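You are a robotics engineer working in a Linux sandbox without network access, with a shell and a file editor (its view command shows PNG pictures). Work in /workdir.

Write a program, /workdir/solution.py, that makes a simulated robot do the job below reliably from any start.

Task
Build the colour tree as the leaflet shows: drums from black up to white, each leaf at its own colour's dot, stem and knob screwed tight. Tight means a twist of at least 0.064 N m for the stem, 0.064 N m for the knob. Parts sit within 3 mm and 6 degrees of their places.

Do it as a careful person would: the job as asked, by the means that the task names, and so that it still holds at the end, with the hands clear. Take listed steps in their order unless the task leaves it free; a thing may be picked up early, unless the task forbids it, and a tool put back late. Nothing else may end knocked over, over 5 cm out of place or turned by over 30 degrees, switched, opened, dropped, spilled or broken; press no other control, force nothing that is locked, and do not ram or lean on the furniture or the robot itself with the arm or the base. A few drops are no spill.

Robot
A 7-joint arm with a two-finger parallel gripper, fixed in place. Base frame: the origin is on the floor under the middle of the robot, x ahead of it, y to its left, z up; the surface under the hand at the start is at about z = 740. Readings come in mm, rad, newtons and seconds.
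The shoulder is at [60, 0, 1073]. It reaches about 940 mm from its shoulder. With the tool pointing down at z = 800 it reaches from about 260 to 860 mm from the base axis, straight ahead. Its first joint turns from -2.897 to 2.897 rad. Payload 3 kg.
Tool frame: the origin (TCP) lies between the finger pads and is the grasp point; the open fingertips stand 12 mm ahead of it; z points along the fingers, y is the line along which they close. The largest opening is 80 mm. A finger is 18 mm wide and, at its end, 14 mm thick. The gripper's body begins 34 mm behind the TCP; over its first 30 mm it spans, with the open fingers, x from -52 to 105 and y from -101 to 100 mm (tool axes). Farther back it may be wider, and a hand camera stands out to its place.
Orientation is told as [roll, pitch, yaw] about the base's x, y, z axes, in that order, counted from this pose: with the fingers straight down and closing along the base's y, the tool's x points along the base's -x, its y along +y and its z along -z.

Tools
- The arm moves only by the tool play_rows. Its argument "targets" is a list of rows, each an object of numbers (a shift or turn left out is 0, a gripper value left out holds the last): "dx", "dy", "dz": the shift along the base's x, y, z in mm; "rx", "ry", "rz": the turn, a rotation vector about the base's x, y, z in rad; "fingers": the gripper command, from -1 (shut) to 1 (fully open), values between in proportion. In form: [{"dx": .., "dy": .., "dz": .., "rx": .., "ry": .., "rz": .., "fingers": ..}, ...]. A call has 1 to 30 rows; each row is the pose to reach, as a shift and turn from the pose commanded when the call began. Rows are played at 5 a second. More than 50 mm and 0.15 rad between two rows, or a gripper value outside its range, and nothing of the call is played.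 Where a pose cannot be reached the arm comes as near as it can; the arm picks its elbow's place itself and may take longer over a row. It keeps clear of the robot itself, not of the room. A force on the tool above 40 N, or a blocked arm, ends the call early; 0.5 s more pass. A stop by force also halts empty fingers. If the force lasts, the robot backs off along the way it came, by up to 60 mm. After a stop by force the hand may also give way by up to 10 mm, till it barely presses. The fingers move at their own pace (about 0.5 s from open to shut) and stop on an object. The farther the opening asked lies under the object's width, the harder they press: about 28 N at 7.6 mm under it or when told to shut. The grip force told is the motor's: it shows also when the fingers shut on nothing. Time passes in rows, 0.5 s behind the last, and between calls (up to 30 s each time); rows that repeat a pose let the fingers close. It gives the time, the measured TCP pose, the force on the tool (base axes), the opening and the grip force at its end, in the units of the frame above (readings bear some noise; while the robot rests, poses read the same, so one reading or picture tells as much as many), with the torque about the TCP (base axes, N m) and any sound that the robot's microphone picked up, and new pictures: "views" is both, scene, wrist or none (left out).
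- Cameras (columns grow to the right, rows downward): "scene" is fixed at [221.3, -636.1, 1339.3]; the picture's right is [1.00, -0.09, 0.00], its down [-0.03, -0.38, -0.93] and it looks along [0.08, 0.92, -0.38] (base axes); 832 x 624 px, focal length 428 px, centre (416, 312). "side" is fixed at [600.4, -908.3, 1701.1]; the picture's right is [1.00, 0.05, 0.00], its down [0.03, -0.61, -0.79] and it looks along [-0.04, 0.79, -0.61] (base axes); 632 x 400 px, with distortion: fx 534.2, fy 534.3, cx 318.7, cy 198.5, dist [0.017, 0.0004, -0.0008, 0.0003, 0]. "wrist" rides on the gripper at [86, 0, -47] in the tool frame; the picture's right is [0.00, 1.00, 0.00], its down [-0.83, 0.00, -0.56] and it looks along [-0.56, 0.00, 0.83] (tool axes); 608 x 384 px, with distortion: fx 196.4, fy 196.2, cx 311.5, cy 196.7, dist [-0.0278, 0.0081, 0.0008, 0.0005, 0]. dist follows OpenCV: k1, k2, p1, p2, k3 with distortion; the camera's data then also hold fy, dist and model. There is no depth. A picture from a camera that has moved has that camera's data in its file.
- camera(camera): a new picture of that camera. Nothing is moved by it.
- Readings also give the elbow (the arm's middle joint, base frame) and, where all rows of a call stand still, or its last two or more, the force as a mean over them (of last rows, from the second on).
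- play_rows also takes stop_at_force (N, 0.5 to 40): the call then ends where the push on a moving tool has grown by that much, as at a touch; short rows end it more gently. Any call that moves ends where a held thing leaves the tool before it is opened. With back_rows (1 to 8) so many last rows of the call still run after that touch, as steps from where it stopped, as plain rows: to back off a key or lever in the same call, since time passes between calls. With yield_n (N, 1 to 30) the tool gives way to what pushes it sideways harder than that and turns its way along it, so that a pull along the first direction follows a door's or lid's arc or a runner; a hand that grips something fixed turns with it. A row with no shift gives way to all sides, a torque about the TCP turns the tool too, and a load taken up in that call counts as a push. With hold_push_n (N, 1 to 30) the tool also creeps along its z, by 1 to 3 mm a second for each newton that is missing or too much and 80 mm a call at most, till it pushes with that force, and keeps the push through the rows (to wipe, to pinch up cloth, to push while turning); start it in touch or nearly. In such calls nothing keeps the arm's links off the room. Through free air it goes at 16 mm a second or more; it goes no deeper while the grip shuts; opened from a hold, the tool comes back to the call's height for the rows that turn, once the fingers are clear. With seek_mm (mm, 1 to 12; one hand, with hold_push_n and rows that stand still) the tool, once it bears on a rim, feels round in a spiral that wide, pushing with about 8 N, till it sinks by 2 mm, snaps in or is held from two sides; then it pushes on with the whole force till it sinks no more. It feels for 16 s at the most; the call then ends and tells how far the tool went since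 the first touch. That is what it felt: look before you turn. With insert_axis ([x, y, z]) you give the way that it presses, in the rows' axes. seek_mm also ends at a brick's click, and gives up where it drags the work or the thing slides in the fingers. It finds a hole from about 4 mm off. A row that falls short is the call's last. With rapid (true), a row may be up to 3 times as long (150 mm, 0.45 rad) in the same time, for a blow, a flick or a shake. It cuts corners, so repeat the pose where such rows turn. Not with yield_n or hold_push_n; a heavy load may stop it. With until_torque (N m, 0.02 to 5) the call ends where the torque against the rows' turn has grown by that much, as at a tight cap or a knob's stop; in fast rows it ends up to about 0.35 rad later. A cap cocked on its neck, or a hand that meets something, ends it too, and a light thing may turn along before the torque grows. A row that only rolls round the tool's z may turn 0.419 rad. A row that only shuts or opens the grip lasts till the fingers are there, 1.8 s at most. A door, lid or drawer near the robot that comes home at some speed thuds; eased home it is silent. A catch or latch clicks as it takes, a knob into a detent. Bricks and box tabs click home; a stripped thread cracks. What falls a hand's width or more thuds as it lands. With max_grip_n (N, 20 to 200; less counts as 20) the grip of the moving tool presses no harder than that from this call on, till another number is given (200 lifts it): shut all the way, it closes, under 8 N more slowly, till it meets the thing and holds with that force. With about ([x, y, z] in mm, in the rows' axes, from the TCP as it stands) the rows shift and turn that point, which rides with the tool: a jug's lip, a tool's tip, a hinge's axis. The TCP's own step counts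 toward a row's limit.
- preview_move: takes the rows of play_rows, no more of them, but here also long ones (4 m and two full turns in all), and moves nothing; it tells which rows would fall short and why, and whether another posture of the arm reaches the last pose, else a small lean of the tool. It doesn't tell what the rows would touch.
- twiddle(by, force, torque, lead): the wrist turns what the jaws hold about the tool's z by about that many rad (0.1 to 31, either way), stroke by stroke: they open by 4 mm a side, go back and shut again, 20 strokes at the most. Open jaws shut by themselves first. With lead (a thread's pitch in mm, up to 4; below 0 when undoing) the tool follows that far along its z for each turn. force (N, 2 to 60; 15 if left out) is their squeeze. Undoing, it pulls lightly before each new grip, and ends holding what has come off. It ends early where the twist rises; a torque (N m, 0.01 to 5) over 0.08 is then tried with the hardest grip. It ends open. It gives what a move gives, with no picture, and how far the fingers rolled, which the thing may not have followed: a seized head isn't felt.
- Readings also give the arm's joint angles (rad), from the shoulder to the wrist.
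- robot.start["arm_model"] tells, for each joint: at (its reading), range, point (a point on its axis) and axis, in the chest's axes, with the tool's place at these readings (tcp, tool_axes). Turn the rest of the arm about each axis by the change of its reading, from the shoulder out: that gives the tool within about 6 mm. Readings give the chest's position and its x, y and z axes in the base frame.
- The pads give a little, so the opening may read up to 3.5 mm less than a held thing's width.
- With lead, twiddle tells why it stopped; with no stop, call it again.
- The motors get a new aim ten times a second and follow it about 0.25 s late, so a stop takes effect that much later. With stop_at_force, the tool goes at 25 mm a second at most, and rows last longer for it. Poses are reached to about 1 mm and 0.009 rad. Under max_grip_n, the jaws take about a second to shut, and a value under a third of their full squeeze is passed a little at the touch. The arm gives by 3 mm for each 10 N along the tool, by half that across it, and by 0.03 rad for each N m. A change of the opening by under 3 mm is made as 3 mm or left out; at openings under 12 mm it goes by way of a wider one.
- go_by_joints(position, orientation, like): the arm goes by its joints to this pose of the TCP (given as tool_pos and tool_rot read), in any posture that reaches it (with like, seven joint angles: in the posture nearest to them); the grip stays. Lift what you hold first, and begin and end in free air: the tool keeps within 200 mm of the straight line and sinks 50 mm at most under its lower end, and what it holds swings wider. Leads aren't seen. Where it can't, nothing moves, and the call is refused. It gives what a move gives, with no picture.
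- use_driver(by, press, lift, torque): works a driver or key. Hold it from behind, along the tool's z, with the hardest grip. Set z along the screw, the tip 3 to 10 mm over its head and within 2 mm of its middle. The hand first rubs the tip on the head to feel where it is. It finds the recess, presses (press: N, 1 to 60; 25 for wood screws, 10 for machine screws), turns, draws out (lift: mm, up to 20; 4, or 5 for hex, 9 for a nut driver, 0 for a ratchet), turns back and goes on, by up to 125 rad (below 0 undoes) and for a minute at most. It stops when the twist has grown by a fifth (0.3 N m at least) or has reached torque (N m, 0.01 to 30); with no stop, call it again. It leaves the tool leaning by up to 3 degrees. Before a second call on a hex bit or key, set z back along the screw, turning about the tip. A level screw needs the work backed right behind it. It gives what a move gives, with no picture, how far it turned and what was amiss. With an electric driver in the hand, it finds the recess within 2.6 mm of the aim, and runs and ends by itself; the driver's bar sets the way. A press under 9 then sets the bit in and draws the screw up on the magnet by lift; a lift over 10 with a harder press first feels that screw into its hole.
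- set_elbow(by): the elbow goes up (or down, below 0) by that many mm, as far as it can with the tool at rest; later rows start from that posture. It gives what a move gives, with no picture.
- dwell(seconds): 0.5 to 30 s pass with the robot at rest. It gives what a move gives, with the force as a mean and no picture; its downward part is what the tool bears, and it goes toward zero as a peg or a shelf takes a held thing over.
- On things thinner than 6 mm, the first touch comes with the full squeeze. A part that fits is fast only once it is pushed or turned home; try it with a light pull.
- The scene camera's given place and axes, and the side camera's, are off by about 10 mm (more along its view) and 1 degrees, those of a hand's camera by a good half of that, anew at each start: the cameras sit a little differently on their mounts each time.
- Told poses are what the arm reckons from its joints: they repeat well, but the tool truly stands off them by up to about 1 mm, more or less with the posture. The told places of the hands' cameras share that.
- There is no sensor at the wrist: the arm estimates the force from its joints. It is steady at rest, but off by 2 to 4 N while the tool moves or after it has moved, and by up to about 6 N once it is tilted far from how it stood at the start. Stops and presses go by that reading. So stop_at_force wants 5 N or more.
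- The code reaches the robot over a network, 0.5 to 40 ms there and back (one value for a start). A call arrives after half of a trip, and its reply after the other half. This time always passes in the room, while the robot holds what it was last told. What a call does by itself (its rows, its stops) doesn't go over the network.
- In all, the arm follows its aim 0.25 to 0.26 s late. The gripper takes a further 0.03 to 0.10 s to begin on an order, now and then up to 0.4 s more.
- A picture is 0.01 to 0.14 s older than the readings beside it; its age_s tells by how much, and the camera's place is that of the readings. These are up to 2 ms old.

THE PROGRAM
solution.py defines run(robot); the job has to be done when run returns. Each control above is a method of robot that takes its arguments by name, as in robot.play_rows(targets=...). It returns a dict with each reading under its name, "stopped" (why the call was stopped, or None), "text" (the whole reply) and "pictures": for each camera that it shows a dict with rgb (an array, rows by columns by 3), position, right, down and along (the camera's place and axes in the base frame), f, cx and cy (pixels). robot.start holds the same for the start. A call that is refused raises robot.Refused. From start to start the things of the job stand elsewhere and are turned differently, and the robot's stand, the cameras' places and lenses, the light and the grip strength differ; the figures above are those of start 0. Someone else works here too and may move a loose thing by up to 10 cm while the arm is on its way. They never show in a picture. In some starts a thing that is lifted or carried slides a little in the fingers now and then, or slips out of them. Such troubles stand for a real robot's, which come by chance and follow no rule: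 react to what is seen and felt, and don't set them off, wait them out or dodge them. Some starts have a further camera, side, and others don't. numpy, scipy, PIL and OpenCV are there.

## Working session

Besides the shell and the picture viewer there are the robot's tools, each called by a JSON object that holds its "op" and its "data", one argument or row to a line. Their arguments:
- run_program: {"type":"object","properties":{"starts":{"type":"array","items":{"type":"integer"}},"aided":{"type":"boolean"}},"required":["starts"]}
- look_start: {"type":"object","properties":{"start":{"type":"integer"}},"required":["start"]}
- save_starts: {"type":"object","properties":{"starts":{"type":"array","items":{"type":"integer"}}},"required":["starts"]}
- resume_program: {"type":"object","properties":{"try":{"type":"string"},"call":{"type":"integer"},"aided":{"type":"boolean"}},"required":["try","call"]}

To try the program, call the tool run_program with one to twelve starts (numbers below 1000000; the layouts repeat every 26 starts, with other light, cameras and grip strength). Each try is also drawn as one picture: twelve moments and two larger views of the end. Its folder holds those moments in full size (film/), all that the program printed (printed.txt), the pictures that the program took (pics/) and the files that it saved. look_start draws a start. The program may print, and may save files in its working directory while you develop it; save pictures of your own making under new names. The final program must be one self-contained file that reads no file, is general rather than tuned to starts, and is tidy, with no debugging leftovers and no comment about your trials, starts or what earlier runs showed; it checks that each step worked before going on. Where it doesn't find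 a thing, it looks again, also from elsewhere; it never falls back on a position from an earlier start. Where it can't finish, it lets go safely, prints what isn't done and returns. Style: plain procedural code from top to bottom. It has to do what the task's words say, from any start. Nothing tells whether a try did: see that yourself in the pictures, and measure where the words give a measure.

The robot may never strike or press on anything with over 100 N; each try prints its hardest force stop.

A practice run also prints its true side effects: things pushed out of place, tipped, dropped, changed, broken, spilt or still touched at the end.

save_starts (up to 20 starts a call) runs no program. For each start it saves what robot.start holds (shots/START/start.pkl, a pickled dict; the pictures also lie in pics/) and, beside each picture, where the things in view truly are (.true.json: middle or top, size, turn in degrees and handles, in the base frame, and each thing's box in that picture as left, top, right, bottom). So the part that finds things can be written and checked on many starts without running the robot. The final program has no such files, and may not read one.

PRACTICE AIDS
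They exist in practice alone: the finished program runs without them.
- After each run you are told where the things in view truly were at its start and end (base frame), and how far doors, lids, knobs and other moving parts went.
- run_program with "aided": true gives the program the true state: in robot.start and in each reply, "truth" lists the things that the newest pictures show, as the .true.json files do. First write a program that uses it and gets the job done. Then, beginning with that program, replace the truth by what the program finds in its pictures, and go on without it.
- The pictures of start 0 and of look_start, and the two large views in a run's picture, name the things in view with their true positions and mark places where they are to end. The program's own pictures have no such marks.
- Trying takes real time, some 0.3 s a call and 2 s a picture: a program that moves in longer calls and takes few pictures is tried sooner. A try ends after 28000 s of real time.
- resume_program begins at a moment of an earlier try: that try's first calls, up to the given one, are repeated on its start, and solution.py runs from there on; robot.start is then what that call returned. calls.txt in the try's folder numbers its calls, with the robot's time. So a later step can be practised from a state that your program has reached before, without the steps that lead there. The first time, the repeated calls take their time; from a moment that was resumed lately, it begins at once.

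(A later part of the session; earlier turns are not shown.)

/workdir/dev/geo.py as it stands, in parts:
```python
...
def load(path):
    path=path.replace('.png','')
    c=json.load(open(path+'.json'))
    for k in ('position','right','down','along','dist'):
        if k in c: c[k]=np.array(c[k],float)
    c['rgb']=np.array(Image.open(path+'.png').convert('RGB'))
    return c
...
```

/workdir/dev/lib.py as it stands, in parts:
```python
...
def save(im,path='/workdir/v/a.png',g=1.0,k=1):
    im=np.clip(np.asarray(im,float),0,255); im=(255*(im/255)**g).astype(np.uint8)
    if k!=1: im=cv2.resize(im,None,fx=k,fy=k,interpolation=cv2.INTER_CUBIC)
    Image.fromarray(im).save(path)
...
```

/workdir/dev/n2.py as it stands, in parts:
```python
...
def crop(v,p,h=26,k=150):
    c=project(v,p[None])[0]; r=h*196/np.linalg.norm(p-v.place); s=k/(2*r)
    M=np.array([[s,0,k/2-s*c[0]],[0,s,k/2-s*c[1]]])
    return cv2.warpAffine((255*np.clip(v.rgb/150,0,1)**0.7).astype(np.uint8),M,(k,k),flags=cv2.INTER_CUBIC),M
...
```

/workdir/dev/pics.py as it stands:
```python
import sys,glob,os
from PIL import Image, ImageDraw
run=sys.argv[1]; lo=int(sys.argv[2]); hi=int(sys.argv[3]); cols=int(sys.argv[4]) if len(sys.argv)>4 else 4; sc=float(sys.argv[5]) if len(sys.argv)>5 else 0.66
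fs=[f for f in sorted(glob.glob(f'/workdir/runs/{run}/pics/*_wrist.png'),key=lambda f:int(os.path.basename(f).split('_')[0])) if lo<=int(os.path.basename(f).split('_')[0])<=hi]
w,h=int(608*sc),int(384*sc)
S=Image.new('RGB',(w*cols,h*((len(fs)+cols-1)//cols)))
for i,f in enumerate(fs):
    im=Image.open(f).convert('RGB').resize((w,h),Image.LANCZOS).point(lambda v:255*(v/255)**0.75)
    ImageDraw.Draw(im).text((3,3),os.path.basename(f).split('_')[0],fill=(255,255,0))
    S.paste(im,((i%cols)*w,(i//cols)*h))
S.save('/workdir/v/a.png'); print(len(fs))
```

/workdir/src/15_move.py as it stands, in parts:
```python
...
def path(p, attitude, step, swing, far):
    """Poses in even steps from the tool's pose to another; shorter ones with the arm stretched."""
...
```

{"op": "run_program", "data": {
  "starts": [145,146,147,148,149,150,151,152,153,154]
}}

```text
start 145: the program ran to its end; ended at 1206 s after 586 calls; force stops 0; side effects: none; picture: runs/062_start145/film.png
truly, at the start (base frame, mm): red colour leaf middle [789.0, 166.0, 813.0], turned -150.0 degrees; orange colour leaf middle [406.0, 519.0, 813.0], turned -142.0 degrees; yellow colour leaf middle [827.0, 100.0, 813.0], turned -150.0 degrees; lime colour leaf middle [477.0, 430.0, 813.0], turned -142.0 degrees; green colour leaf middle [383.0, 549.0, 813.0], turned -142.0 degrees; teal colour leaf middle [816.0, 137.0, 813.0], turned -150.0 degrees; light blue colour leaf middle [453.0, 460.0, 813.0], turned -142.0 degrees; dark blue colour leaf middle [846.0, 67.0, 813.0], turned -150.0 degrees; purple colour leaf middle [770.0, 198.0, 813.0], turned -150.0 degrees; pink colour leaf middle [430.0, 490.0, 813.0], turned -142.0 degrees; black drum middle [631.0, -23.0, 752.0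], turned 20.0 degrees; dark grey drum middle [382.0, 318.0, 752.0], turned 127.0 degrees; mid grey drum middle [315.0, 448.0, 752.0], turned -139.0 degrees; pale grey drum middle [425.0, 153.0, 752.0], turned -11.0 degrees; white drum middle [291.0, 324.0, 752.0], turned 72.0 degrees; crown disc middle [716.0, -168.0, 747.0], turned 21.0 degrees
truly, at the end (base frame, mm): red colour leaf middle [511.0, 229.0, 817.0], turned -135.0 degrees; orange colour leaf middle [548.0, 210.0, 817.0], turned -99.0 degrees; yellow colour leaf middle [587.0, 217.0, 817.0], turned -63.0 degrees; lime colour leaf middle [616.0, 245.0, 817.0], turned -27.0 degrees; green colour leaf middle [622.0, 285.0, 817.0], turned 9.0 degrees; teal colour leaf middle [598.0, 315.0, 817.0], turned 45.0 degrees; light blue colour leaf middle [568.0, 339.0, 817.0], turned 81.0 degrees; dark blue colour leaf middle [528.0, 333.0, 817.0], turned 117.0 degrees; purple colour leaf middle [500.0, 305.0, 817.0], turned 153.0 degrees; pink colour leaf middle [493.0, 265.0, 817.0], turned -171.0 degrees; black drum middle [557.0, 275.0, 776.0], turned 50.0 degrees; dark grey drum middle [557.0, 275.0, 800.0], turned 111.0 degrees; mid grey drum middle [558.0, 275.0, 824.0], turned -141.0 degrees; pale grey drum middle [558.0, 275.0, 848.0], turned -6.0 degrees; white drum middle [558.0, 275.0, 871.0], turned 47.0 degrees; crown disc middle [557.0, 275.0, 890.0], turned 64.0 degrees
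The colour tree is built.

start 146: the program ran to its end; ended at 1251 s after 592 calls; force stops 0; side effects: none; picture: runs/062_start146/film.png
truly, at the start (base frame, mm): red colour leaf middle [624.0, 195.0, 813.0], turned -131.0 degrees; orange colour leaf middle [328.0, 628.0, 813.0], turned -140.0 degrees; yellow colour leaf middle [682.0, 145.0, 813.0], turned -131.0 degrees; lime colour leaf middle [401.0, 541.0, 813.0], turned -140.0 degrees; green colour leaf middle [303.0, 657.0, 813.0], turned -140.0 degrees; teal colour leaf middle [659.0, 176.0, 813.0], turned -131.0 degrees; light blue colour leaf middle [377.0, 570.0, 813.0], turned -140.0 degrees; dark blue colour leaf middle [711.0, 120.0, 813.0], turned -131.0 degrees; purple colour leaf middle [595.0, 219.0, 813.0], turned -131.0 degrees; pink colour leaf middle [352.0, 599.0, 813.0], turned -140.0 degrees; black drum middle [542.0, 107.0, 752.0], turned 50.0 degrees; dark grey drum middle [239.0, 328.0, 752.0], turned -173.0 degrees; mid grey drum middle [251.0, 422.0, 752.0], turned -176.0 degrees; pale grey drum middle [480.0, 80.0, 752.0], turned 137.0 degrees; white drum middle [151.0, 415.0, 752.0], turned 78.0 degrees; crown disc middle [382.0, 188.0, 747.0], turned -157.0 degrees
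truly, at the end (base frame, mm): red colour leaf middle [441.0, 299.0, 817.0], turned -136.0 degrees; orange colour leaf middle [477.0, 280.0, 817.0], turned -100.0 degrees; yellow colour leaf middle [516.0, 285.0, 817.0], turned -64.0 degrees; lime colour leaf middle [545.0, 313.0, 817.0], turned -28.0 degrees; green colour leaf middle [551.0, 352.0, 817.0], turned 8.0 degrees; teal colour leaf middle [529.0, 383.0, 817.0], turned 44.0 degrees; light blue colour leaf middle [499.0, 408.0, 817.0], turned 80.0 degrees; dark blue colour leaf middle [459.0, 402.0, 817.0], turned 116.0 degrees; purple colour leaf middle [431.0, 374.0, 817.0], turned 152.0 degrees; pink colour leaf middle [424.0, 334.0, 817.0], turned -172.0 degrees; black drum middle [488.0, 343.0, 776.0], turned 77.0 degrees; dark grey drum middle [487.0, 343.0, 800.0], turned 165.0 degrees; mid grey drum middle [487.0, 344.0, 824.0], turned 157.0 degrees; pale grey drum middle [488.0, 343.0, 848.0], turned 166.0 degrees; white drum middle [487.0, 343.0, 871.0], turned 39.0 degrees; crown disc middle [488.0, 343.0, 890.0], turned -155.0 degrees
The colour tree is built.

start 147: the program ran to its end; ended at 1393 s after 708 calls; force stops 0; side effects: none; picture: runs/062_start147/film.png
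truly, at the start (base frame, mm): red colour leaf middle [809.0, 52.0, 813.0], turned -105.0 degrees; orange colour leaf middle [410.0, 376.0, 813.0], turned -139.0 degrees; yellow colour leaf middle [882.0, 32.0, 813.0], turned -105.0 degrees; lime colour leaf middle [485.0, 291.0, 813.0], turned -139.0 degrees; green colour leaf middle [385.0, 405.0, 813.0], turned -139.0 degrees; teal colour leaf middle [848.0, 50.0, 813.0], turned -105.0 degrees; light blue colour leaf middle [460.0, 319.0, 813.0], turned -139.0 degrees; dark blue colour leaf middle [919.0, 22.0, 813.0], turned -105.0 degrees; purple colour leaf middle [772.0, 62.0, 813.0], turned -105.0 degrees; pink colour leaf middle [435.0, 348.0, 813.0], turned -139.0 degrees; black drum middle [621.0, -144.0, 752.0], turned 5.0 degrees; dark grey drum middle [410.0, 132.0, 752.0], turned -177.0 degrees; mid grey drum middle [215.0, 408.0, 752.0], turned 110.0 degrees; pale grey drum middle [558.0, -35.0, 752.0], turned 66.0 degrees; white drum middle [371.0, 220.0, 752.0], turned -102.0 degrees; crown disc middle [690.0, -35.0, 747.0], turned 126.0 degrees
truly, at the end (base frame, mm): red colour leaf middle [546.0, 123.0, 817.0], turned -137.0 degrees; orange colour leaf middle [581.0, 103.0, 817.0], turned -101.0 degrees; yellow colour leaf middle [621.0, 108.0, 817.0], turned -65.0 degrees; lime colour leaf middle [651.0, 135.0, 817.0], turned -29.0 degrees; green colour leaf middle [658.0, 175.0, 817.0], turned 7.0 degrees; teal colour leaf middle [636.0, 205.0, 817.0], turned 43.0 degrees; light blue colour leaf middle [607.0, 231.0, 817.0], turned 79.0 degrees; dark blue colour leaf middle [566.0, 226.0, 817.0], turned 115.0 degrees; purple colour leaf middle [537.0, 199.0, 817.0], turned 151.0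 degrees; pink colour leaf middle [529.0, 159.0, 817.0], turned -173.0 degrees; black drum middle [594.0, 167.0, 776.0], turned 37.0 degrees; dark grey drum middle [594.0, 167.0, 800.0], turned -179.0 degrees; mid grey drum middle [594.0, 167.0, 824.0], turned 58.0 degrees; pale grey drum middle [594.0, 167.0, 848.0], turned 87.0 degrees; white drum middle [593.0, 167.0, 871.0], turned -119.0 degrees; crown disc middle [594.0, 167.0, 890.0], turned 161.0 degrees
The colour tree is built.

start 148: the program ran to its end; ended at 1348 s after 716 calls; force stops 0; side effects: none; picture: runs/062_start148/film.png
truly, at the start (base frame, mm): red colour leaf middle [734.0, 78.0, 813.0], turned -141.0 degrees; orange colour leaf middle [451.0, 506.0, 813.0], turned -139.0 degrees; yellow colour leaf middle [782.0, 20.0, 813.0], turned -141.0 degrees; lime colour leaf middle [526.0, 420.0, 813.0], turned -139.0 degrees; green colour leaf middle [426.0, 534.0, 813.0], turned -139.0 degrees; teal colour leaf middle [765.0, 54.0, 813.0], turned -141.0 degrees; light blue colour leaf middle [501.0, 449.0, 813.0], turned -139.0 degrees; dark blue colour leaf middle [807.0, -10.0, 813.0], turned -141.0 degrees; purple colour leaf middle [710.0, 108.0, 813.0], turned -141.0 degrees; pink colour leaf middle [476.0, 477.0, 813.0], turned -139.0 degrees; black drum middle [634.0, -22.0, 752.0], turned -178.0 degrees; dark grey drum middle [437.0, 184.0, 752.0], turned 38.0 degrees; mid grey drum middle [352.0, 388.0, 752.0], turned -153.0 degrees; pale grey drum middle [557.0, 20.0, 752.0], turned 19.0 degrees; white drum middle [426.0, 331.0, 752.0], turned -78.0 degrees; crown disc middle [719.0, -106.0, 747.0], turned 27.0 degrees
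truly, at the end (base frame, mm): red colour leaf middle [545.0, 194.0, 817.0], turned -137.0 degrees; orange colour leaf middle [580.0, 174.0, 817.0], turned -101.0 degrees; yellow colour leaf middle [620.0, 179.0, 817.0], turned -65.0 degrees; lime colour leaf middle [650.0, 207.0, 817.0], turned -29.0 degrees; green colour leaf middle [657.0, 246.0, 817.0], turned 7.0 degrees; teal colour leaf middle [634.0, 276.0, 817.0], turned 43.0 degrees; light blue colour leaf middle [605.0, 302.0, 817.0], turned 79.0 degrees; dark blue colour leaf middle [565.0, 297.0, 817.0], turned 115.0 degrees; purple colour leaf middle [536.0, 269.0, 817.0], turned 151.0 degrees; pink colour leaf middle [528.0, 230.0, 817.0], turned -173.0 degrees; black drum middle [592.0, 238.0, 776.0], turned -152.0 degrees; dark grey drum middle [593.0, 238.0, 800.0], turned 35.0 degrees; mid grey drum middle [593.0, 238.0, 824.0], turned 178.0 degrees; pale grey drum middle [592.0, 238.0, 848.0], turned 45.0 degrees; white drum middle [592.0, 238.0, 871.0], turned -96.0 degrees; crown disc middle [592.0, 238.0, 890.0], turned 60.0 degrees
The colour tree is built.

start 149: the program ran to its end; ended at 1316 s after 647 calls; force stops 0; side effects: none; picture: runs/062_start149/film.png
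truly, at the start (base frame, mm): red colour leaf middle [810.0, 177.0, 813.0], turned -96.0 degrees; orange colour leaf middle [467.0, 566.0, 813.0], turned -120.0 degrees; yellow colour leaf middle [885.0, 170.0, 813.0], turned -95.0 degrees; lime colour leaf middle [565.0, 508.0, 813.0], turned -120.0 degrees; green colour leaf middle [434.0, 585.0, 813.0], turned -120.0 degrees; teal colour leaf middle [848.0, 182.0, 813.0], turned -96.0 degrees; light blue colour leaf middle [532.0, 528.0, 813.0], turned -120.0 degrees; dark blue colour leaf middle [923.0, 166.0, 813.0], turned -96.0 degrees; purple colour leaf middle [772.0, 181.0, 813.0], turned -96.0 degrees; pink colour leaf middle [499.0, 547.0, 813.0], turned -120.0 degrees; black drum middle [770.0, -3.0, 752.0], turned -149.0 degrees; dark grey drum middle [386.0, 285.0, 752.0], turned 155.0 degrees; mid grey drum middle [356.0, 424.0, 752.0], turned 19.0 degrees; pale grey drum middle [686.0, 103.0, 752.0], turned -172.0 degrees; white drum middle [472.0, 347.0, 752.0], turned 62.0 degrees; crown disc middle [873.0, -16.0, 747.0], turned -143.0 degrees
truly, at the end (base frame, mm): red colour leaf middle [582.0, 230.0, 817.0], turned -135.0 degrees; orange colour leaf middle [618.0, 211.0, 817.0], turned -99.0 degrees; yellow colour leaf middle [658.0, 217.0, 817.0], turned -63.0 degrees; lime colour leaf middle [686.0, 246.0, 817.0], turned -27.0 degrees; green colour leaf middle [693.0, 285.0, 817.0], turned 9.0 degrees; teal colour leaf middle [668.0, 316.0, 817.0], turned 45.0 degrees; light blue colour leaf middle [639.0, 340.0, 817.0], turned 81.0 degrees; dark blue colour leaf middle [599.0, 334.0, 817.0], turned 117.0 degrees; purple colour leaf middle [570.0, 305.0, 817.0], turned 153.0 degrees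; pink colour leaf middle [564.0, 265.0, 817.0], turned -171.0 degrees; black drum middle [628.0, 276.0, 776.0], turned -117.0 degrees; dark grey drum middle [629.0, 276.0, 800.0], turned 141.0 degrees; mid grey drum middle [629.0, 276.0, 824.0], turned -10.0 degrees; pale grey drum middle [629.0, 276.0, 848.0], turned -156.0 degrees; white drum middle [628.0, 276.0, 871.0], turned 48.0 degrees; crown disc middle [628.0, 276.0, 890.0], turned -116.0 degrees
The colour tree is built.

start 150: the program ran to its end; ended at 1302 s after 639 calls; force stops 0; side effects: none; picture: runs/062_start150/film.png
truly, at the start (base frame, mm): red colour leaf middle [833.0, 143.0, 813.0], turned -126.0 degrees; orange colour leaf middle [485.0, 470.0, 813.0], turned -167.0 degrees; yellow colour leaf middle [894.0, 98.0, 813.0], turned -126.0 degrees; lime colour leaf middle [511.0, 359.0, 813.0], turned -167.0 degrees; green colour leaf middle [477.0, 507.0, 813.0], turned -167.0 degrees; teal colour leaf middle [869.0, 127.0, 813.0], turned -126.0 degrees; light blue colour leaf middle [502.0, 396.0, 813.0], turned -167.0 degrees; dark blue colour leaf middle [925.0, 76.0, 813.0], turned -126.0 degrees; purple colour leaf middle [802.0, 165.0, 813.0], turned -126.0 degrees; pink colour leaf middle [494.0, 433.0, 813.0], turned -167.0 degrees; black drum middle [720.0, 24.0, 752.0], turned -7.0 degrees; dark grey drum middle [515.0, 82.0, 752.0], turned 115.0 degrees; mid grey drum middle [342.0, 374.0, 752.0], turned 33.0 degrees; pale grey drum middle [611.0, 4.0, 752.0], turned 62.0 degrees; white drum middle [457.0, 269.0, 752.0], turned -97.0 degrees; crown disc middle [829.0, -80.0, 747.0], turned -147.0 degrees
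truly, at the end (base frame, mm): red colour leaf middle [581.0, 158.0, 817.0], turned -137.0 degrees; orange colour leaf middle [617.0, 139.0, 817.0], turned -101.0 degrees; yellow colour leaf middle [656.0, 143.0, 817.0], turned -65.0 degrees; lime colour leaf middle [685.0, 171.0, 817.0], turned -29.0 degrees; green colour leaf middle [692.0, 210.0, 817.0], turned 7.0 degrees; teal colour leaf middle [669.0, 240.0, 817.0], turned 43.0 degrees; light blue colour leaf middle [640.0, 266.0, 817.0], turned 79.0 degrees; dark blue colour leaf middle [601.0, 260.0, 817.0], turned 116.0 degrees; purple colour leaf middle [572.0, 233.0, 817.0], turned 151.0 degrees; pink colour leaf middle [564.0, 194.0, 817.0], turned -173.0 degrees; black drum middle [629.0, 202.0, 776.0], turned 10.0 degrees; dark grey drum middle [628.0, 202.0, 800.0], turned 123.0 degrees; mid grey drum middle [629.0, 202.0, 824.0], turned 0.0 degrees; pale grey drum middle [629.0, 202.0, 848.0], turned 81.0 degrees; white drum middle [628.0, 202.0, 871.0], turned -110.0 degrees; crown disc middle [628.0, 202.0, 890.0], turned -121.0 degrees
The colour tree is built.

start 151: the program ran to its end; ended at 1294 s after 619 calls; force stops 0; side effects: none; picture: runs/062_start151/film.png
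truly, at the start (base frame, mm): red colour leaf middle [703.0, 232.0, 813.0], turned -102.0 degrees; orange colour leaf middle [385.0, 607.0, 813.0], turned -100.0 degrees; yellow colour leaf middle [777.0, 216.0, 813.0], turned -102.0 degrees; lime colour leaf middle [497.0, 587.0, 813.0], turned -100.0 degrees; green colour leaf middle [348.0, 614.0, 813.0], turned -100.0 degrees; teal colour leaf middle [742.0, 232.0, 813.0], turned -102.0 degrees; light blue colour leaf middle [460.0, 594.0, 813.0], turned -100.0 degrees; dark blue colour leaf middle [815.0, 208.0, 813.0], turned -102.0 degrees; purple colour leaf middle [666.0, 240.0, 813.0], turned -102.0 degrees; pink colour leaf middle [423.0, 600.0, 813.0], turned -100.0 degrees; black drum middle [605.0, 42.0, 752.0], turned -111.0 degrees; dark grey drum middle [267.0, 487.0, 752.0], turned -6.0 degrees; mid grey drum middle [166.0, 534.0, 752.0], turned -28.0 degrees; pale grey drum middle [514.0, 172.0, 752.0], turned 9.0 degrees; white drum middle [296.0, 414.0, 752.0], turned 137.0 degrees; crown disc middle [926.0, 100.0, 747.0], turned 123.0 degrees
truly, at the end (base frame, mm): red colour leaf middle [477.0, 336.0, 817.0], turned -135.0 degrees; orange colour leaf middle [512.0, 318.0, 817.0], turned -99.0 degrees; yellow colour leaf middle [552.0, 323.0, 817.0], turned -63.0 degrees; lime colour leaf middle [580.0, 352.0, 817.0], turned -27.0 degrees; green colour leaf middle [587.0, 391.0, 817.0], turned 9.0 degrees; teal colour leaf middle [563.0, 421.0, 817.0], turned 45.0 degrees; light blue colour leaf middle [533.0, 446.0, 817.0], turned 81.0 degrees; dark blue colour leaf middle [494.0, 439.0, 817.0], turned 117.0 degrees; purple colour leaf middle [465.0, 411.0, 817.0], turned 153.0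 degrees; pink colour leaf middle [459.0, 372.0, 817.0], turned -171.0 degrees; black drum middle [523.0, 382.0, 776.0], turned -76.0 degrees; dark grey drum middle [523.0, 381.0, 800.0], turned -60.0 degrees; mid grey drum middle [523.0, 381.0, 824.0], turned -69.0 degrees; pale grey drum middle [522.0, 381.0, 848.0], turned 28.0 degrees; white drum middle [522.0, 381.0, 871.0], turned 116.0 degrees; crown disc middle [522.0, 381.0, 890.0], turned -17.0 degrees
The colour tree is built.

start 152: the program ran to its end; ended at 1360 s after 669 calls; force stops 0; side effects: none; picture: runs/062_start152/film.png
truly, at the start (base frame, mm): red colour leaf middle [674.0, 231.0, 813.0], turned -106.0 degrees; orange colour leaf middle [329.0, 562.0, 813.0], turned -141.0 degrees; yellow colour leaf middle [747.0, 209.0, 813.0], turned -106.0 degrees; lime colour leaf middle [400.0, 473.0, 813.0], turned -141.0 degrees; green colour leaf middle [306.0, 591.0, 813.0], turned -141.0 degrees; teal colour leaf middle [713.0, 228.0, 813.0], turned -106.0 degrees; light blue colour leaf middle [377.0, 502.0, 813.0], turned -141.0 degrees; dark blue colour leaf middle [784.0, 198.0, 813.0], turned -106.0 degrees; purple colour leaf middle [638.0, 241.0, 813.0], turned -106.0 degrees; pink colour leaf middle [353.0, 532.0, 813.0], turned -141.0 degrees; black drum middle [622.0, 54.0, 752.0], turned 26.0 degrees; dark grey drum middle [313.0, 440.0, 752.0], turned -41.0 degrees; mid grey drum middle [248.0, 412.0, 752.0], turned 32.0 degrees; pale grey drum middle [527.0, 181.0, 752.0], turned -149.0 degrees; white drum middle [172.0, 446.0, 752.0], turned -72.0 degrees; crown disc middle [743.0, -65.0, 747.0], turned -164.0 degrees
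truly, at the end (base frame, mm): red colour leaf middle [441.0, 299.0, 817.0], turned -136.0 degrees; orange colour leaf middle [476.0, 280.0, 817.0], turned -100.0 degrees; yellow colour leaf middle [516.0, 287.0, 817.0], turned -63.0 degrees; lime colour leaf middle [545.0, 314.0, 817.0], turned -27.0 degrees; green colour leaf middle [551.0, 354.0, 817.0], turned 8.0 degrees; teal colour leaf middle [527.0, 384.0, 817.0], turned 45.0 degrees; light blue colour leaf middle [498.0, 407.0, 817.0], turned 81.0 degrees; dark blue colour leaf middle [458.0, 402.0, 817.0], turned 117.0 degrees; purple colour leaf middle [430.0, 374.0, 817.0], turned 152.0 degrees; pink colour leaf middle [423.0, 335.0, 817.0], turned -171.0 degrees; black drum middle [487.0, 344.0, 776.0], turned 63.0 degrees; dark grey drum middle [486.0, 344.0, 800.0], turned -61.0 degrees; mid grey drum middle [486.0, 344.0, 824.0], turned 8.0 degrees; pale grey drum middle [487.0, 344.0, 848.0], turned -130.0 degrees; white drum middle [487.0, 345.0, 871.0], turned -109.0 degrees; crown disc middle [487.0, 344.0, 890.0], turned -119.0 degrees
The colour tree is built.

start 153: the program ran to its end; ended at 1008 s after 392 calls; force stops 0; side effects: tree drum2 on the floor; picture: runs/062_start153/film.png
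truly, at the start (base frame, mm): red colour leaf middle [800.0, 225.0, 813.0], turned -115.0 degrees; orange colour leaf middle [422.0, 583.0, 813.0], turned -119.0 degrees; yellow colour leaf middle [869.0, 193.0, 813.0], turned -115.0 degrees; lime colour leaf middle [521.0, 527.0, 813.0], turned -119.0 degrees; green colour leaf middle [389.0, 602.0, 813.0], turned -119.0 degrees; teal colour leaf middle [838.0, 217.0, 813.0], turned -115.0 degrees; light blue colour leaf middle [488.0, 546.0, 813.0], turned -119.0 degrees; dark blue colour leaf middle [903.0, 177.0, 813.0], turned -115.0 degrees; purple colour leaf middle [765.0, 241.0, 813.0], turned -115.0 degrees; pink colour leaf middle [455.0, 565.0, 813.0], turned -119.0 degrees; black drum middle [696.0, 23.0, 752.0], turned -147.0 degrees; dark grey drum middle [380.0, 265.0, 752.0], turned 45.0 degrees; mid grey drum middle [329.0, 422.0, 752.0], turned -158.0 degrees; pale grey drum middle [622.0, 85.0, 752.0], turned 81.0 degrees; white drum middle [252.0, 456.0, 752.0], turned 40.0 degrees; crown disc middle [755.0, -47.0, 747.0], turned 15.0 degrees
truly, at the end (base frame, mm): red colour leaf middle [800.0, 225.0, 813.0], turned -115.0 degrees; orange colour leaf middle [422.0, 583.0, 813.0], turned -119.0 degrees; yellow colour leaf middle [869.0, 193.0, 813.0], turned -115.0 degrees; lime colour leaf middle [521.0, 527.0, 813.0], turned -119.0 degrees; green colour leaf middle [389.0, 602.0, 813.0], turned -119.0 degrees; teal colour leaf middle [838.0, 217.0, 813.0], turned -115.0 degrees; light blue colour leaf middle [488.0, 546.0, 813.0], turned -119.0 degrees; dark blue colour leaf middle [903.0, 177.0, 813.0], turned -115.0 degrees; purple colour leaf middle [765.0, 241.0, 813.0], turned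 -115.0 degrees; pink colour leaf middle [455.0, 565.0, 813.0], turned -119.0 degrees; black drum middle [594.0, 311.0, 776.0], turned -155.0 degrees; dark grey drum middle [594.0, 311.0, 800.0], turned 36.0 degrees; mid grey drum middle [360.0, -211.0, 12.0], turned 123.0 degrees; pale grey drum middle [622.0, 85.0, 752.0], turned 81.0 degrees; white drum middle [252.0, 456.0, 752.0], turned 40.0 degrees; crown disc middle [755.0, -47.0, 747.0], turned 15.0 degrees
Stopped: the mid grey drum was not found.
Not done: mid grey drum, pale grey drum, white drum, light blue, teal, green, dark blue, lime, purple, yellow, pink, red, orange, crown, knob

start 154: the program ran to its end; ended at 1304 s after 647 calls; force stops 0; side effects: none; picture: runs/062_start154/film.png
truly, at the start (base frame, mm): red colour leaf middle [831.0, 118.0, 813.0], turned -117.0 degrees; orange colour leaf middle [505.0, 492.0, 813.0], turned -135.0 degrees; yellow colour leaf middle [898.0, 84.0, 813.0], turned -117.0 degrees; lime colour leaf middle [586.0, 411.0, 813.0], turned -135.0 degrees; green colour leaf middle [478.0, 519.0, 813.0], turned -135.0 degrees; teal colour leaf middle [868.0, 109.0, 813.0], turned -117.0 degrees; light blue colour leaf middle [559.0, 438.0, 813.0], turned -135.0 degrees; dark blue colour leaf middle [932.0, 66.0, 813.0], turned -117.0 degrees; purple colour leaf middle [797.0, 136.0, 813.0], turned -117.0 degrees; pink colour leaf middle [532.0, 465.0, 813.0], turned -135.0 degrees; black drum middle [629.0, 42.0, 752.0], turned 69.0 degrees; dark grey drum middle [427.0, 253.0, 752.0], turned 5.0 degrees; mid grey drum middle [274.0, 357.0, 752.0], turned -97.0 degrees; pale grey drum middle [713.0, 5.0, 752.0], turned 85.0 degrees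; white drum middle [418.0, 356.0, 752.0], turned 60.0 degrees; crown disc middle [875.0, -130.0, 747.0], turned 146.0 degrees
truly, at the end (base frame, mm): red colour leaf middle [617.0, 194.0, 817.0], turned -135.0 degrees; orange colour leaf middle [653.0, 175.0, 817.0], turned -99.0 degrees; yellow colour leaf middle [693.0, 182.0, 817.0], turned -63.0 degrees; lime colour leaf middle [721.0, 211.0, 817.0], turned -27.0 degrees; green colour leaf middle [727.0, 250.0, 817.0], turned 9.0 degrees; teal colour leaf middle [703.0, 280.0, 817.0], turned 45.0 degrees; light blue colour leaf middle [673.0, 304.0, 817.0], turned 81.0 degrees; dark blue colour leaf middle [634.0, 298.0, 817.0], turned 117.0 degrees; purple colour leaf middle [605.0, 269.0, 817.0], turned 153.0 degrees; pink colour leaf middle [599.0, 230.0, 817.0], turned -171.0 degrees; black drum middle [664.0, 240.0, 776.0], turned 86.0 degrees; dark grey drum middle [664.0, 240.0, 800.0], turned -8.0 degrees; mid grey drum middle [663.0, 239.0, 824.0], turned -135.0 degrees; pale grey drum middle [664.0, 240.0, 848.0], turned 109.0 degrees; white drum middle [663.0, 240.0, 871.0], turned 37.0 degrees; crown disc middle [663.0, 240.0, 890.0], turned 46.0 degrees
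The colour tree is built.
```

```bash
cd /workdir && python3 - <<'E'
import glob,os,json,numpy as np
from PIL import Image, ImageDraw
rs=[r for r in sorted(glob.glob('runs/062_*')) if '153' not in r]
S=Image.new('RGB',(5*300,2*330))
for i,r in enumerate(rs):
    fs=sorted(glob.glob(r+'/pics/*_wrist.png'),key=lambda f:int(os.path.basename(f).split('_')[0]))
    im=Image.open(fs[-1]).convert('RGB').crop((190,110,440,384)).resize((300,330),Image.LANCZOS).point(lambda v:255*(v/255)**0.65)
    ImageDraw.Draw(im).text((3,3),r[-3:],fill=(255,255,0)); S.paste(im,((i%5)*300,(i//5)*330))
    calls=[l.split() for l in open(r+'/calls.txt')]
    tw=[(c[0],round(float(c[1])-float(p[1]))) for p,c in zip(calls,calls[1:]) if c[-1]=='twiddle']
    print(r[-3:],tw)
S.save('v/b.png')
# true poses against the ideal
E
ls runs/062_start153/pics | grep png | awk -F_ '$1>100&&$1<260{printf "%s ",$1}'; python3 dev/pics.py 062_start153 128 172 4 0.55
```

```text
145 [('57', 60), ('58', 41), ('547', 61), ('548', 61), ('549', 33)]
146 [('57', 60), ('58', 41), ('554', 60), ('555', 59), ('556', 33)]
147 [('55', 59), ('56', 41), ('670', 62), ('671', 59), ('672', 33)]
148 [('54', 59), ('55', 41), ('668', 65), ('669', 63), ('670', 34)]
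149 [('55', 59), ('56', 43), ('606', 64), ('607', 63), ('608', 34)]
150 [('54', 59), ('55', 41), ('598', 62), ('599', 61), ('600', 34)]
151 [('57', 60), ('58', 41), ('580', 63), ('581', 60), ('582', 33)]
152 [('61', 60), ('62', 41), ('631', 62), ('632', 60), ('633', 35)]
154 [('55', 59), ('56', 40), ('605', 61), ('606', 60), ('607', 33)]
101 103 107 110 113 116 118 120 123 126 128 132 134 136 138 140 171 173 176 179 182 185 187 189 191 194 196 198 200 202 204 205 215 226 229 231 232 241 252 254 256 257 7
```

View /workdir/v/b.png

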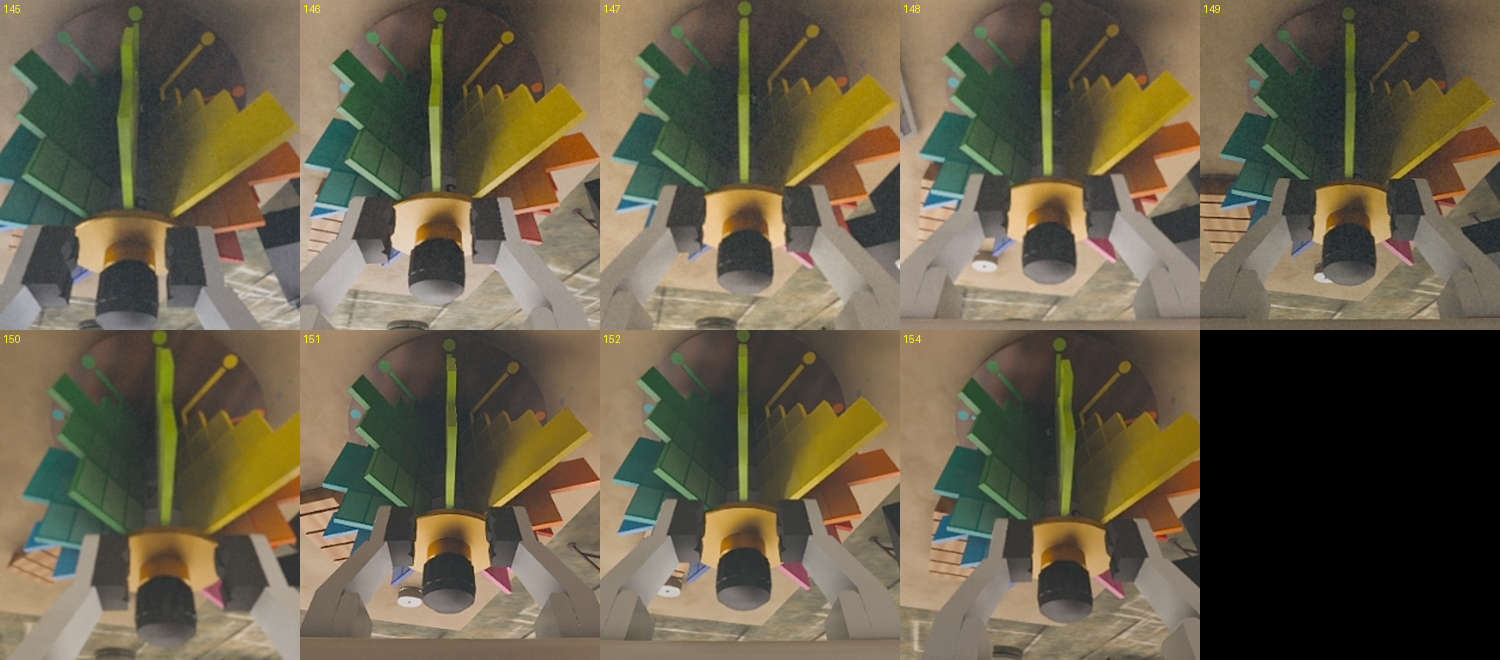

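View /workdir/v/a.png

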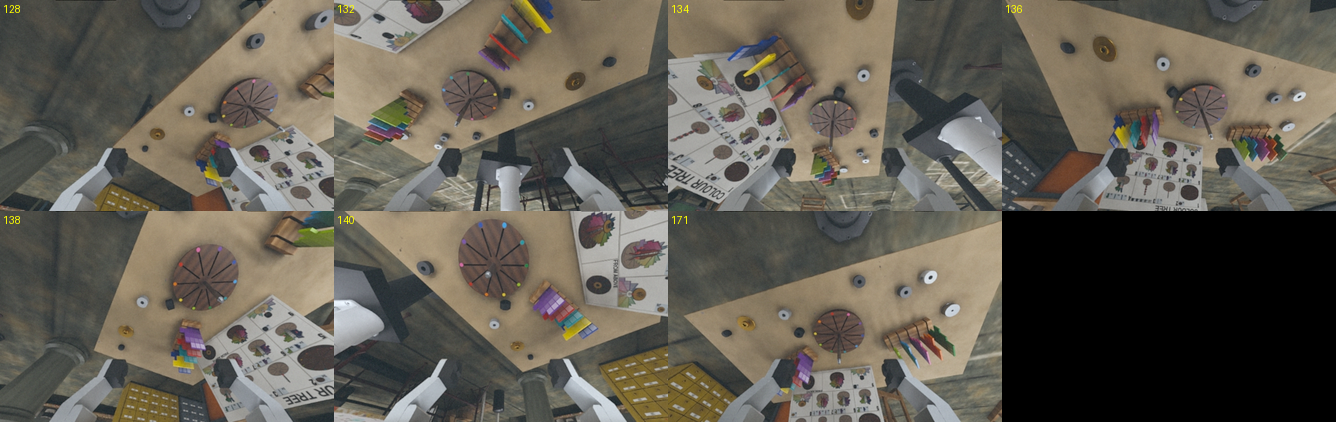

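```bash
cd /workdir && ls runs/062_start153/pics | grep png | awk -F_ '$1>250&&$1<300{printf "%s ",$1}'; python3 dev/pics.py 062_start153 254 282 4 0.55; cat > dev/drops.py <<'E'
# in clean runs: extra surveys (the first survey station is pictured again) mark a search for a lost or moved part
import glob,os,json,sys,numpy as np
for r in sorted(glob.glob(f'/workdir/runs/{sys.argv[1]}_*')):
    fs=sorted(glob.glob(r+'/pics/*_wrist.json'),key=lambda f:int(os.path.basename(f).split('_')[0]))
    J=[(int(os.path.basename(f).split('_')[0]),json.load(open(f))) for f in fs]; J=[j for j in J if j[0]>0]
    p0=np.array(J[6][1]['position']); a0=np.array(J[6][1]['along'])
    hits=[i for i,(n,j) in enumerate(J) if i>6 and np.linalg.norm(np.array(j['position'])-p0)<15 and np.array(j['along'])@a0>0.995]
    print(r[-3:],[(J[i-1][0],J[i][0],np.round(J[i-1][1]['position']).astype(int).tolist()) for i in hits])
E
python3 dev/drops.py 062
```

```text
252 254 256 257 266 269 271 274 276 279 281 283 285 287 291 293 296 299 10
145 []
146 [(269, 272, [600, 106, 962])]
147 [(664, 667, [517, 390, 839])]
148 []
149 []
150 []
151 [(111, 114, [265, 400, 838])]
152 []
153 [(103, 107, [618, -13, 1002]), (140, 171, [618, 360, 1122]), (271, 274, [314, 337, 1002]), (308, 319, [396, 389, 838])]
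154 []
```

View /workdir/v/a.png

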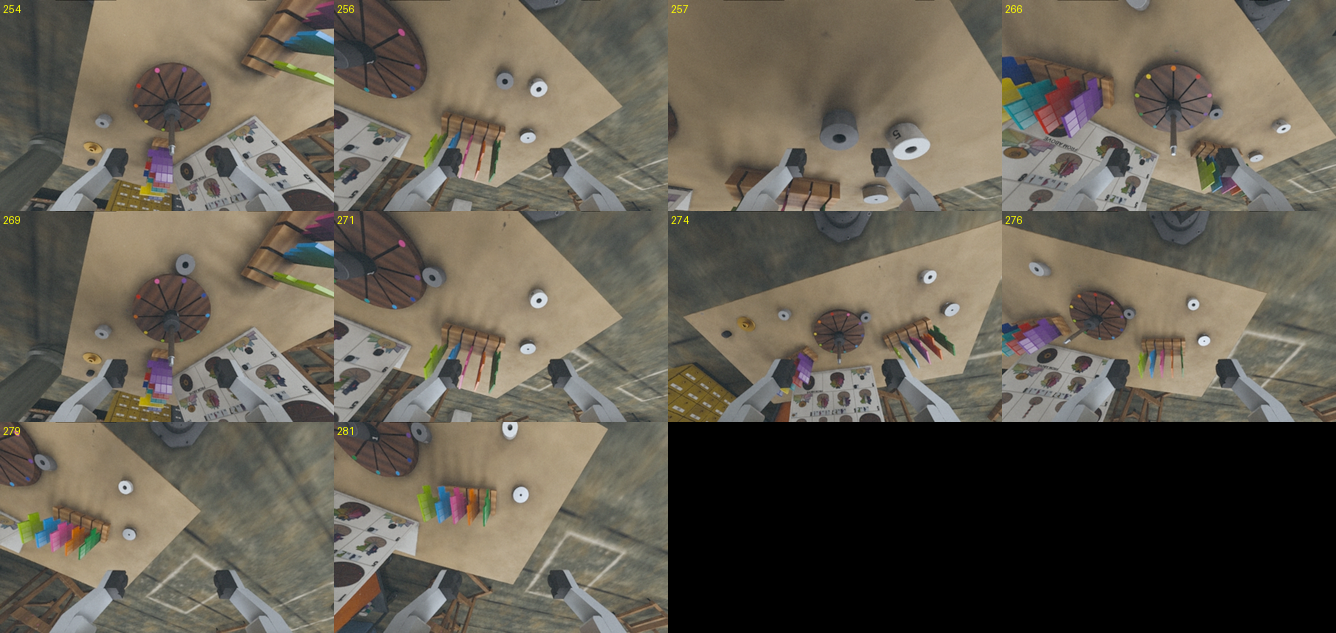

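```bash
cd /workdir && python3 - <<'E'
import glob,os
from PIL import Image, ImageDraw
rows=[('153',306,321),('146',262,272),('147',655,667),('151',108,114)]
w,h=365,230; S=Image.new('RGB',(4*w,4*h))
for k,(s,lo,hi) in enumerate(rows):
    fs=[f for f in sorted(glob.glob(f'runs/062_start{s}/pics/*_wrist.png'),key=lambda f:int(os.path.basename(f).split('_')[0])) if lo<=int(os.path.basename(f).split('_')[0])<=hi][-4:]
    for i,f in enumerate(fs):
        im=Image.open(f).convert('RGB').resize((w,h),Image.LANCZOS).point(lambda v:255*(v/255)**0.75)
        ImageDraw.Draw(im).text((3,3),s+':'+os.path.basename(f).split('_')[0],fill=(255,255,0)); S.paste(im,(i*w,k*h))
S.save('v/a.png')
E
```

```text
(no output)
```

View /workdir/v/a.png

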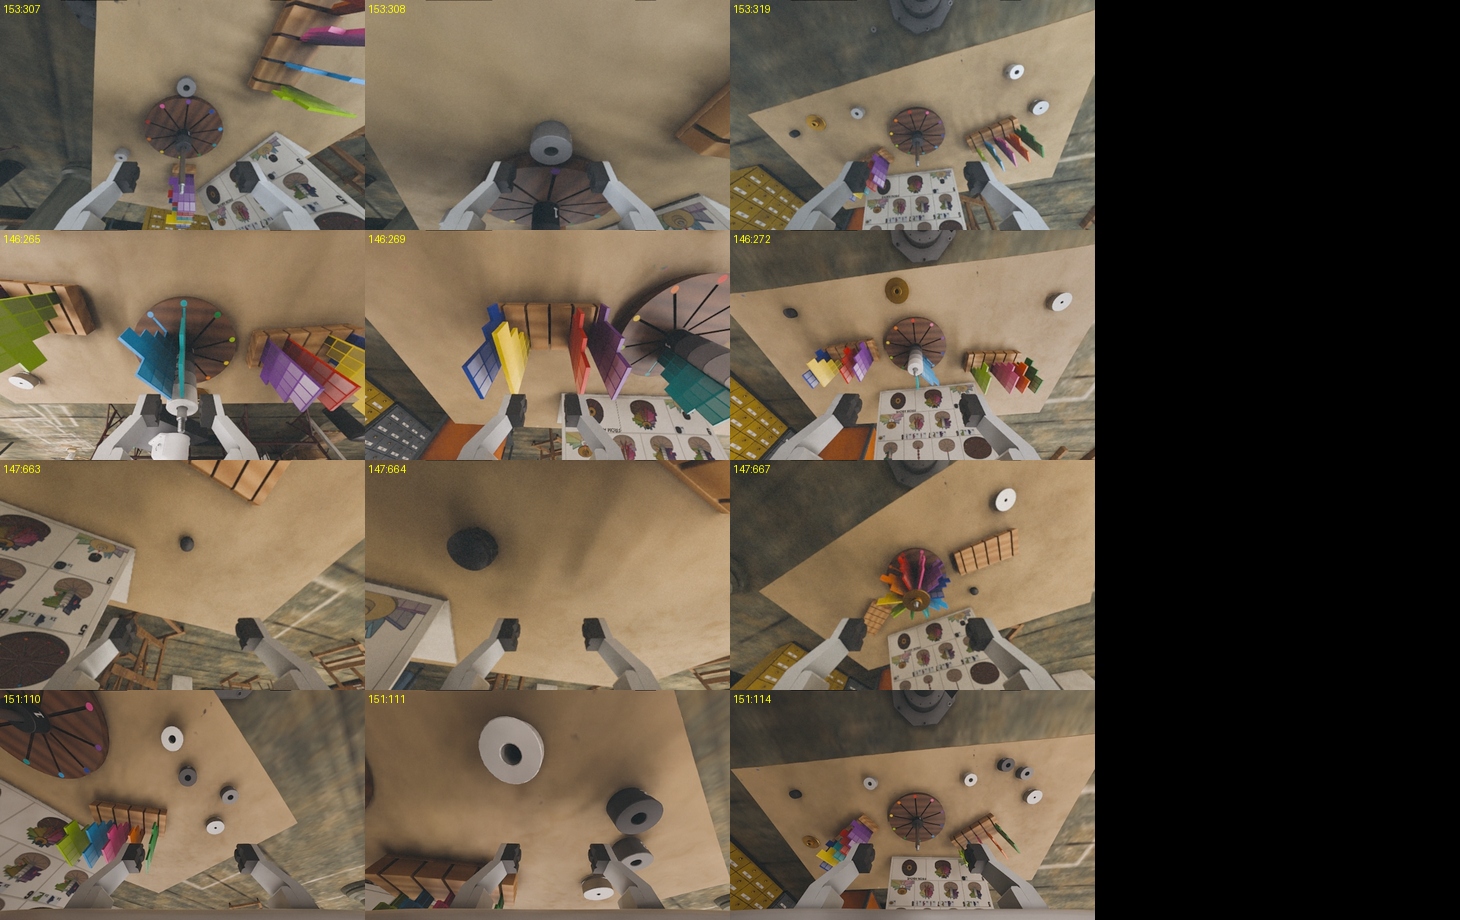

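```bash
cd /workdir && ls runs/062_start146/pics | grep png | awk -F_ '$1>225&&$1<330{printf "%s ",$1}'; python3 - <<'E'
import glob,os
from PIL import Image, ImageDraw
fs=[f for f in sorted(glob.glob('runs/062_start146/pics/*_wrist.png'),key=lambda f:int(os.path.basename(f).split('_')[0]))]
n=lambda f:int(os.path.basename(f).split('_')[0])
a=[f for f in fs if 236<=n(f)<=269][-8:]; b=[f for f in fs if n(f)>=272][9:13]
w,h=334,211; S=Image.new('RGB',(4*w,3*h))
for i,f in enumerate(a+b):
    im=Image.open(f).convert('RGB').resize((w,h),Image.LANCZOS).point(lambda v:255*(v/255)**0.75)
    ImageDraw.Draw(im).text((3,3),str(n(f)),fill=(255,255,0)); S.paste(im,((i%4)*w,(i//4)*h))
S.save('v/a.png')
E
sed -n '/^def sight_leaf/,/^def grip_standing_leaf/p;/^def pick_leaf/,/^def leaf_in_hand/p;/^def stands_upright/,/^def on_leaf/p' solution.py
```

```text
238 242 251 265 269 272 276 279 281 283 285 288 291 293 295 301 303 305 307 310 312 322 def sight_leaf(name, leaf, floor=RACK_FLOOR):
    """A standing leaf's place from a look at its edge, or None if it doesn't stand near there."""
    for _ in range(3):
        p = grip_point(leaf, floor + LEAF_GRIP + 51)
        view = look_from(p, facing(leaf), clear=CLEAR, opening=30)
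        if apart(job.tcp, p) > 25:
            return None
        pose, sides = fit_leaf(view, name, leaf_pose(leaf, floor))
        leaf, before = standing(pose), leaf
        if sides < 0.3 or colour_name(view, name, pose, rack_of(name)) != name:
            return None
        if apart(leaf, before) < 4 and abs(wrap(leaf[2] - before[2])) < 0.04:
            return leaf
    return None


def grip_standing_leaf(leaf, floor):
def pick_leaf(name):
    """Draws a leaf out of its rack. A rack out of reach is first slid nearer, and later back."""
    def spare(other):
        return spare_reach(grip_point(job.slots[other]), facing(job.slots[other]))

    returned = False
    for _ in range(6):
        if name not in job.slots:
            take_stock()
            continue
        mates = [other for other in rack_of(name) if other not in job.done]
        astray = apart(job.slots[name], job.home[name]) > 20 or abs(wrap(job.slots[name][2] - job.home[name][2])) > 0.2
        if spare(name) < SPARE:
            going = steer_rack(max(mates, key=spare))
        elif mates == [name] and astray and not returned:
            going = returned = steer_rack(name)
        elif grip_leaf(name) and lift_leaf():
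            return
        else:
            going = False
        if not going:
            before = job.slots[name]
            take_stock(but=name)
            if apart(before, job.slots[name]) < 15:
                if not (spare(name) >= SPARE and grip_leaf(name) and lift_leaf()):
                    recover_leaf(name)
                return
    raise Stuck(f'the {name} leaf could not be picked up')


def leaf_in_hand():
def stands_upright(name):
    """Checks a leaf in the base by a look at its edge. In doubt the fingers feel for it, which also rights it."""
    for _ in range(3):
        place, top = place_of(name), SLOT_FLOOR + LEAF_HEIGHT
        view = look_from(grip_point(place, top + 36), facing(place), clear=CLEAR, opening=30)
        check_base(view)
        place = place_of(name)
        pose, sides = fit_leaf_sideways(view, name, leaf_pose(place, SLOT_FLOOR), 8.0)
        lean = grip_point(standing(pose)) - grip_point(place)
        if sides > 0.25 and np.linalg.norm(lean) < 2.5:
            break
        p = grip_point(place, top + 3) + 4 * heading(place[2])
        move(p + 0.5 * lean + 16 * UP, facing(place), opening=17)
        move(p + 0.5 * lean, facing(place), step=5, stop_at_force=6)
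        move(p, facing(place), rest=2)
        if set_fingers(0) < 1:
            let_go(17)
            return False
        let_go(LOOSE_GRIP)
    return True


def fit_leaf_in_base(name):
    pick_leaf(name)
    for sweep, inset in ((2, 1.8), (2.5, 4), (3, 9), (3.5, 14)):
        p, tool = over_slot(name, 175, 12, 8)
        attitude = attitude_of(tool)
        if travel(drawn_in(p, attitude), attitude, p[2], picture=True) or not holding(2 * LEAF_HALF):
            return False
        check_base(snapshot())
        if feel_corner(name) and slip_into_slot(name, sweep, inset):
            let_go(LOOSE_GRIP)
            return stands_upright(name)
        move(job.tcp + 18 * UP, step=5)
        if not holding(2 * LEAF_HALF):
            return False
        go(over_slot(name, 50, 10), step=15, swing=0.05)
    return False


# ---------------------------------------------------------------- picking up a fallen leaf
# A grip is the tool's pose in the leaf's frame, with the width that the fingers shut on.

def on_leaf(name, points):
```

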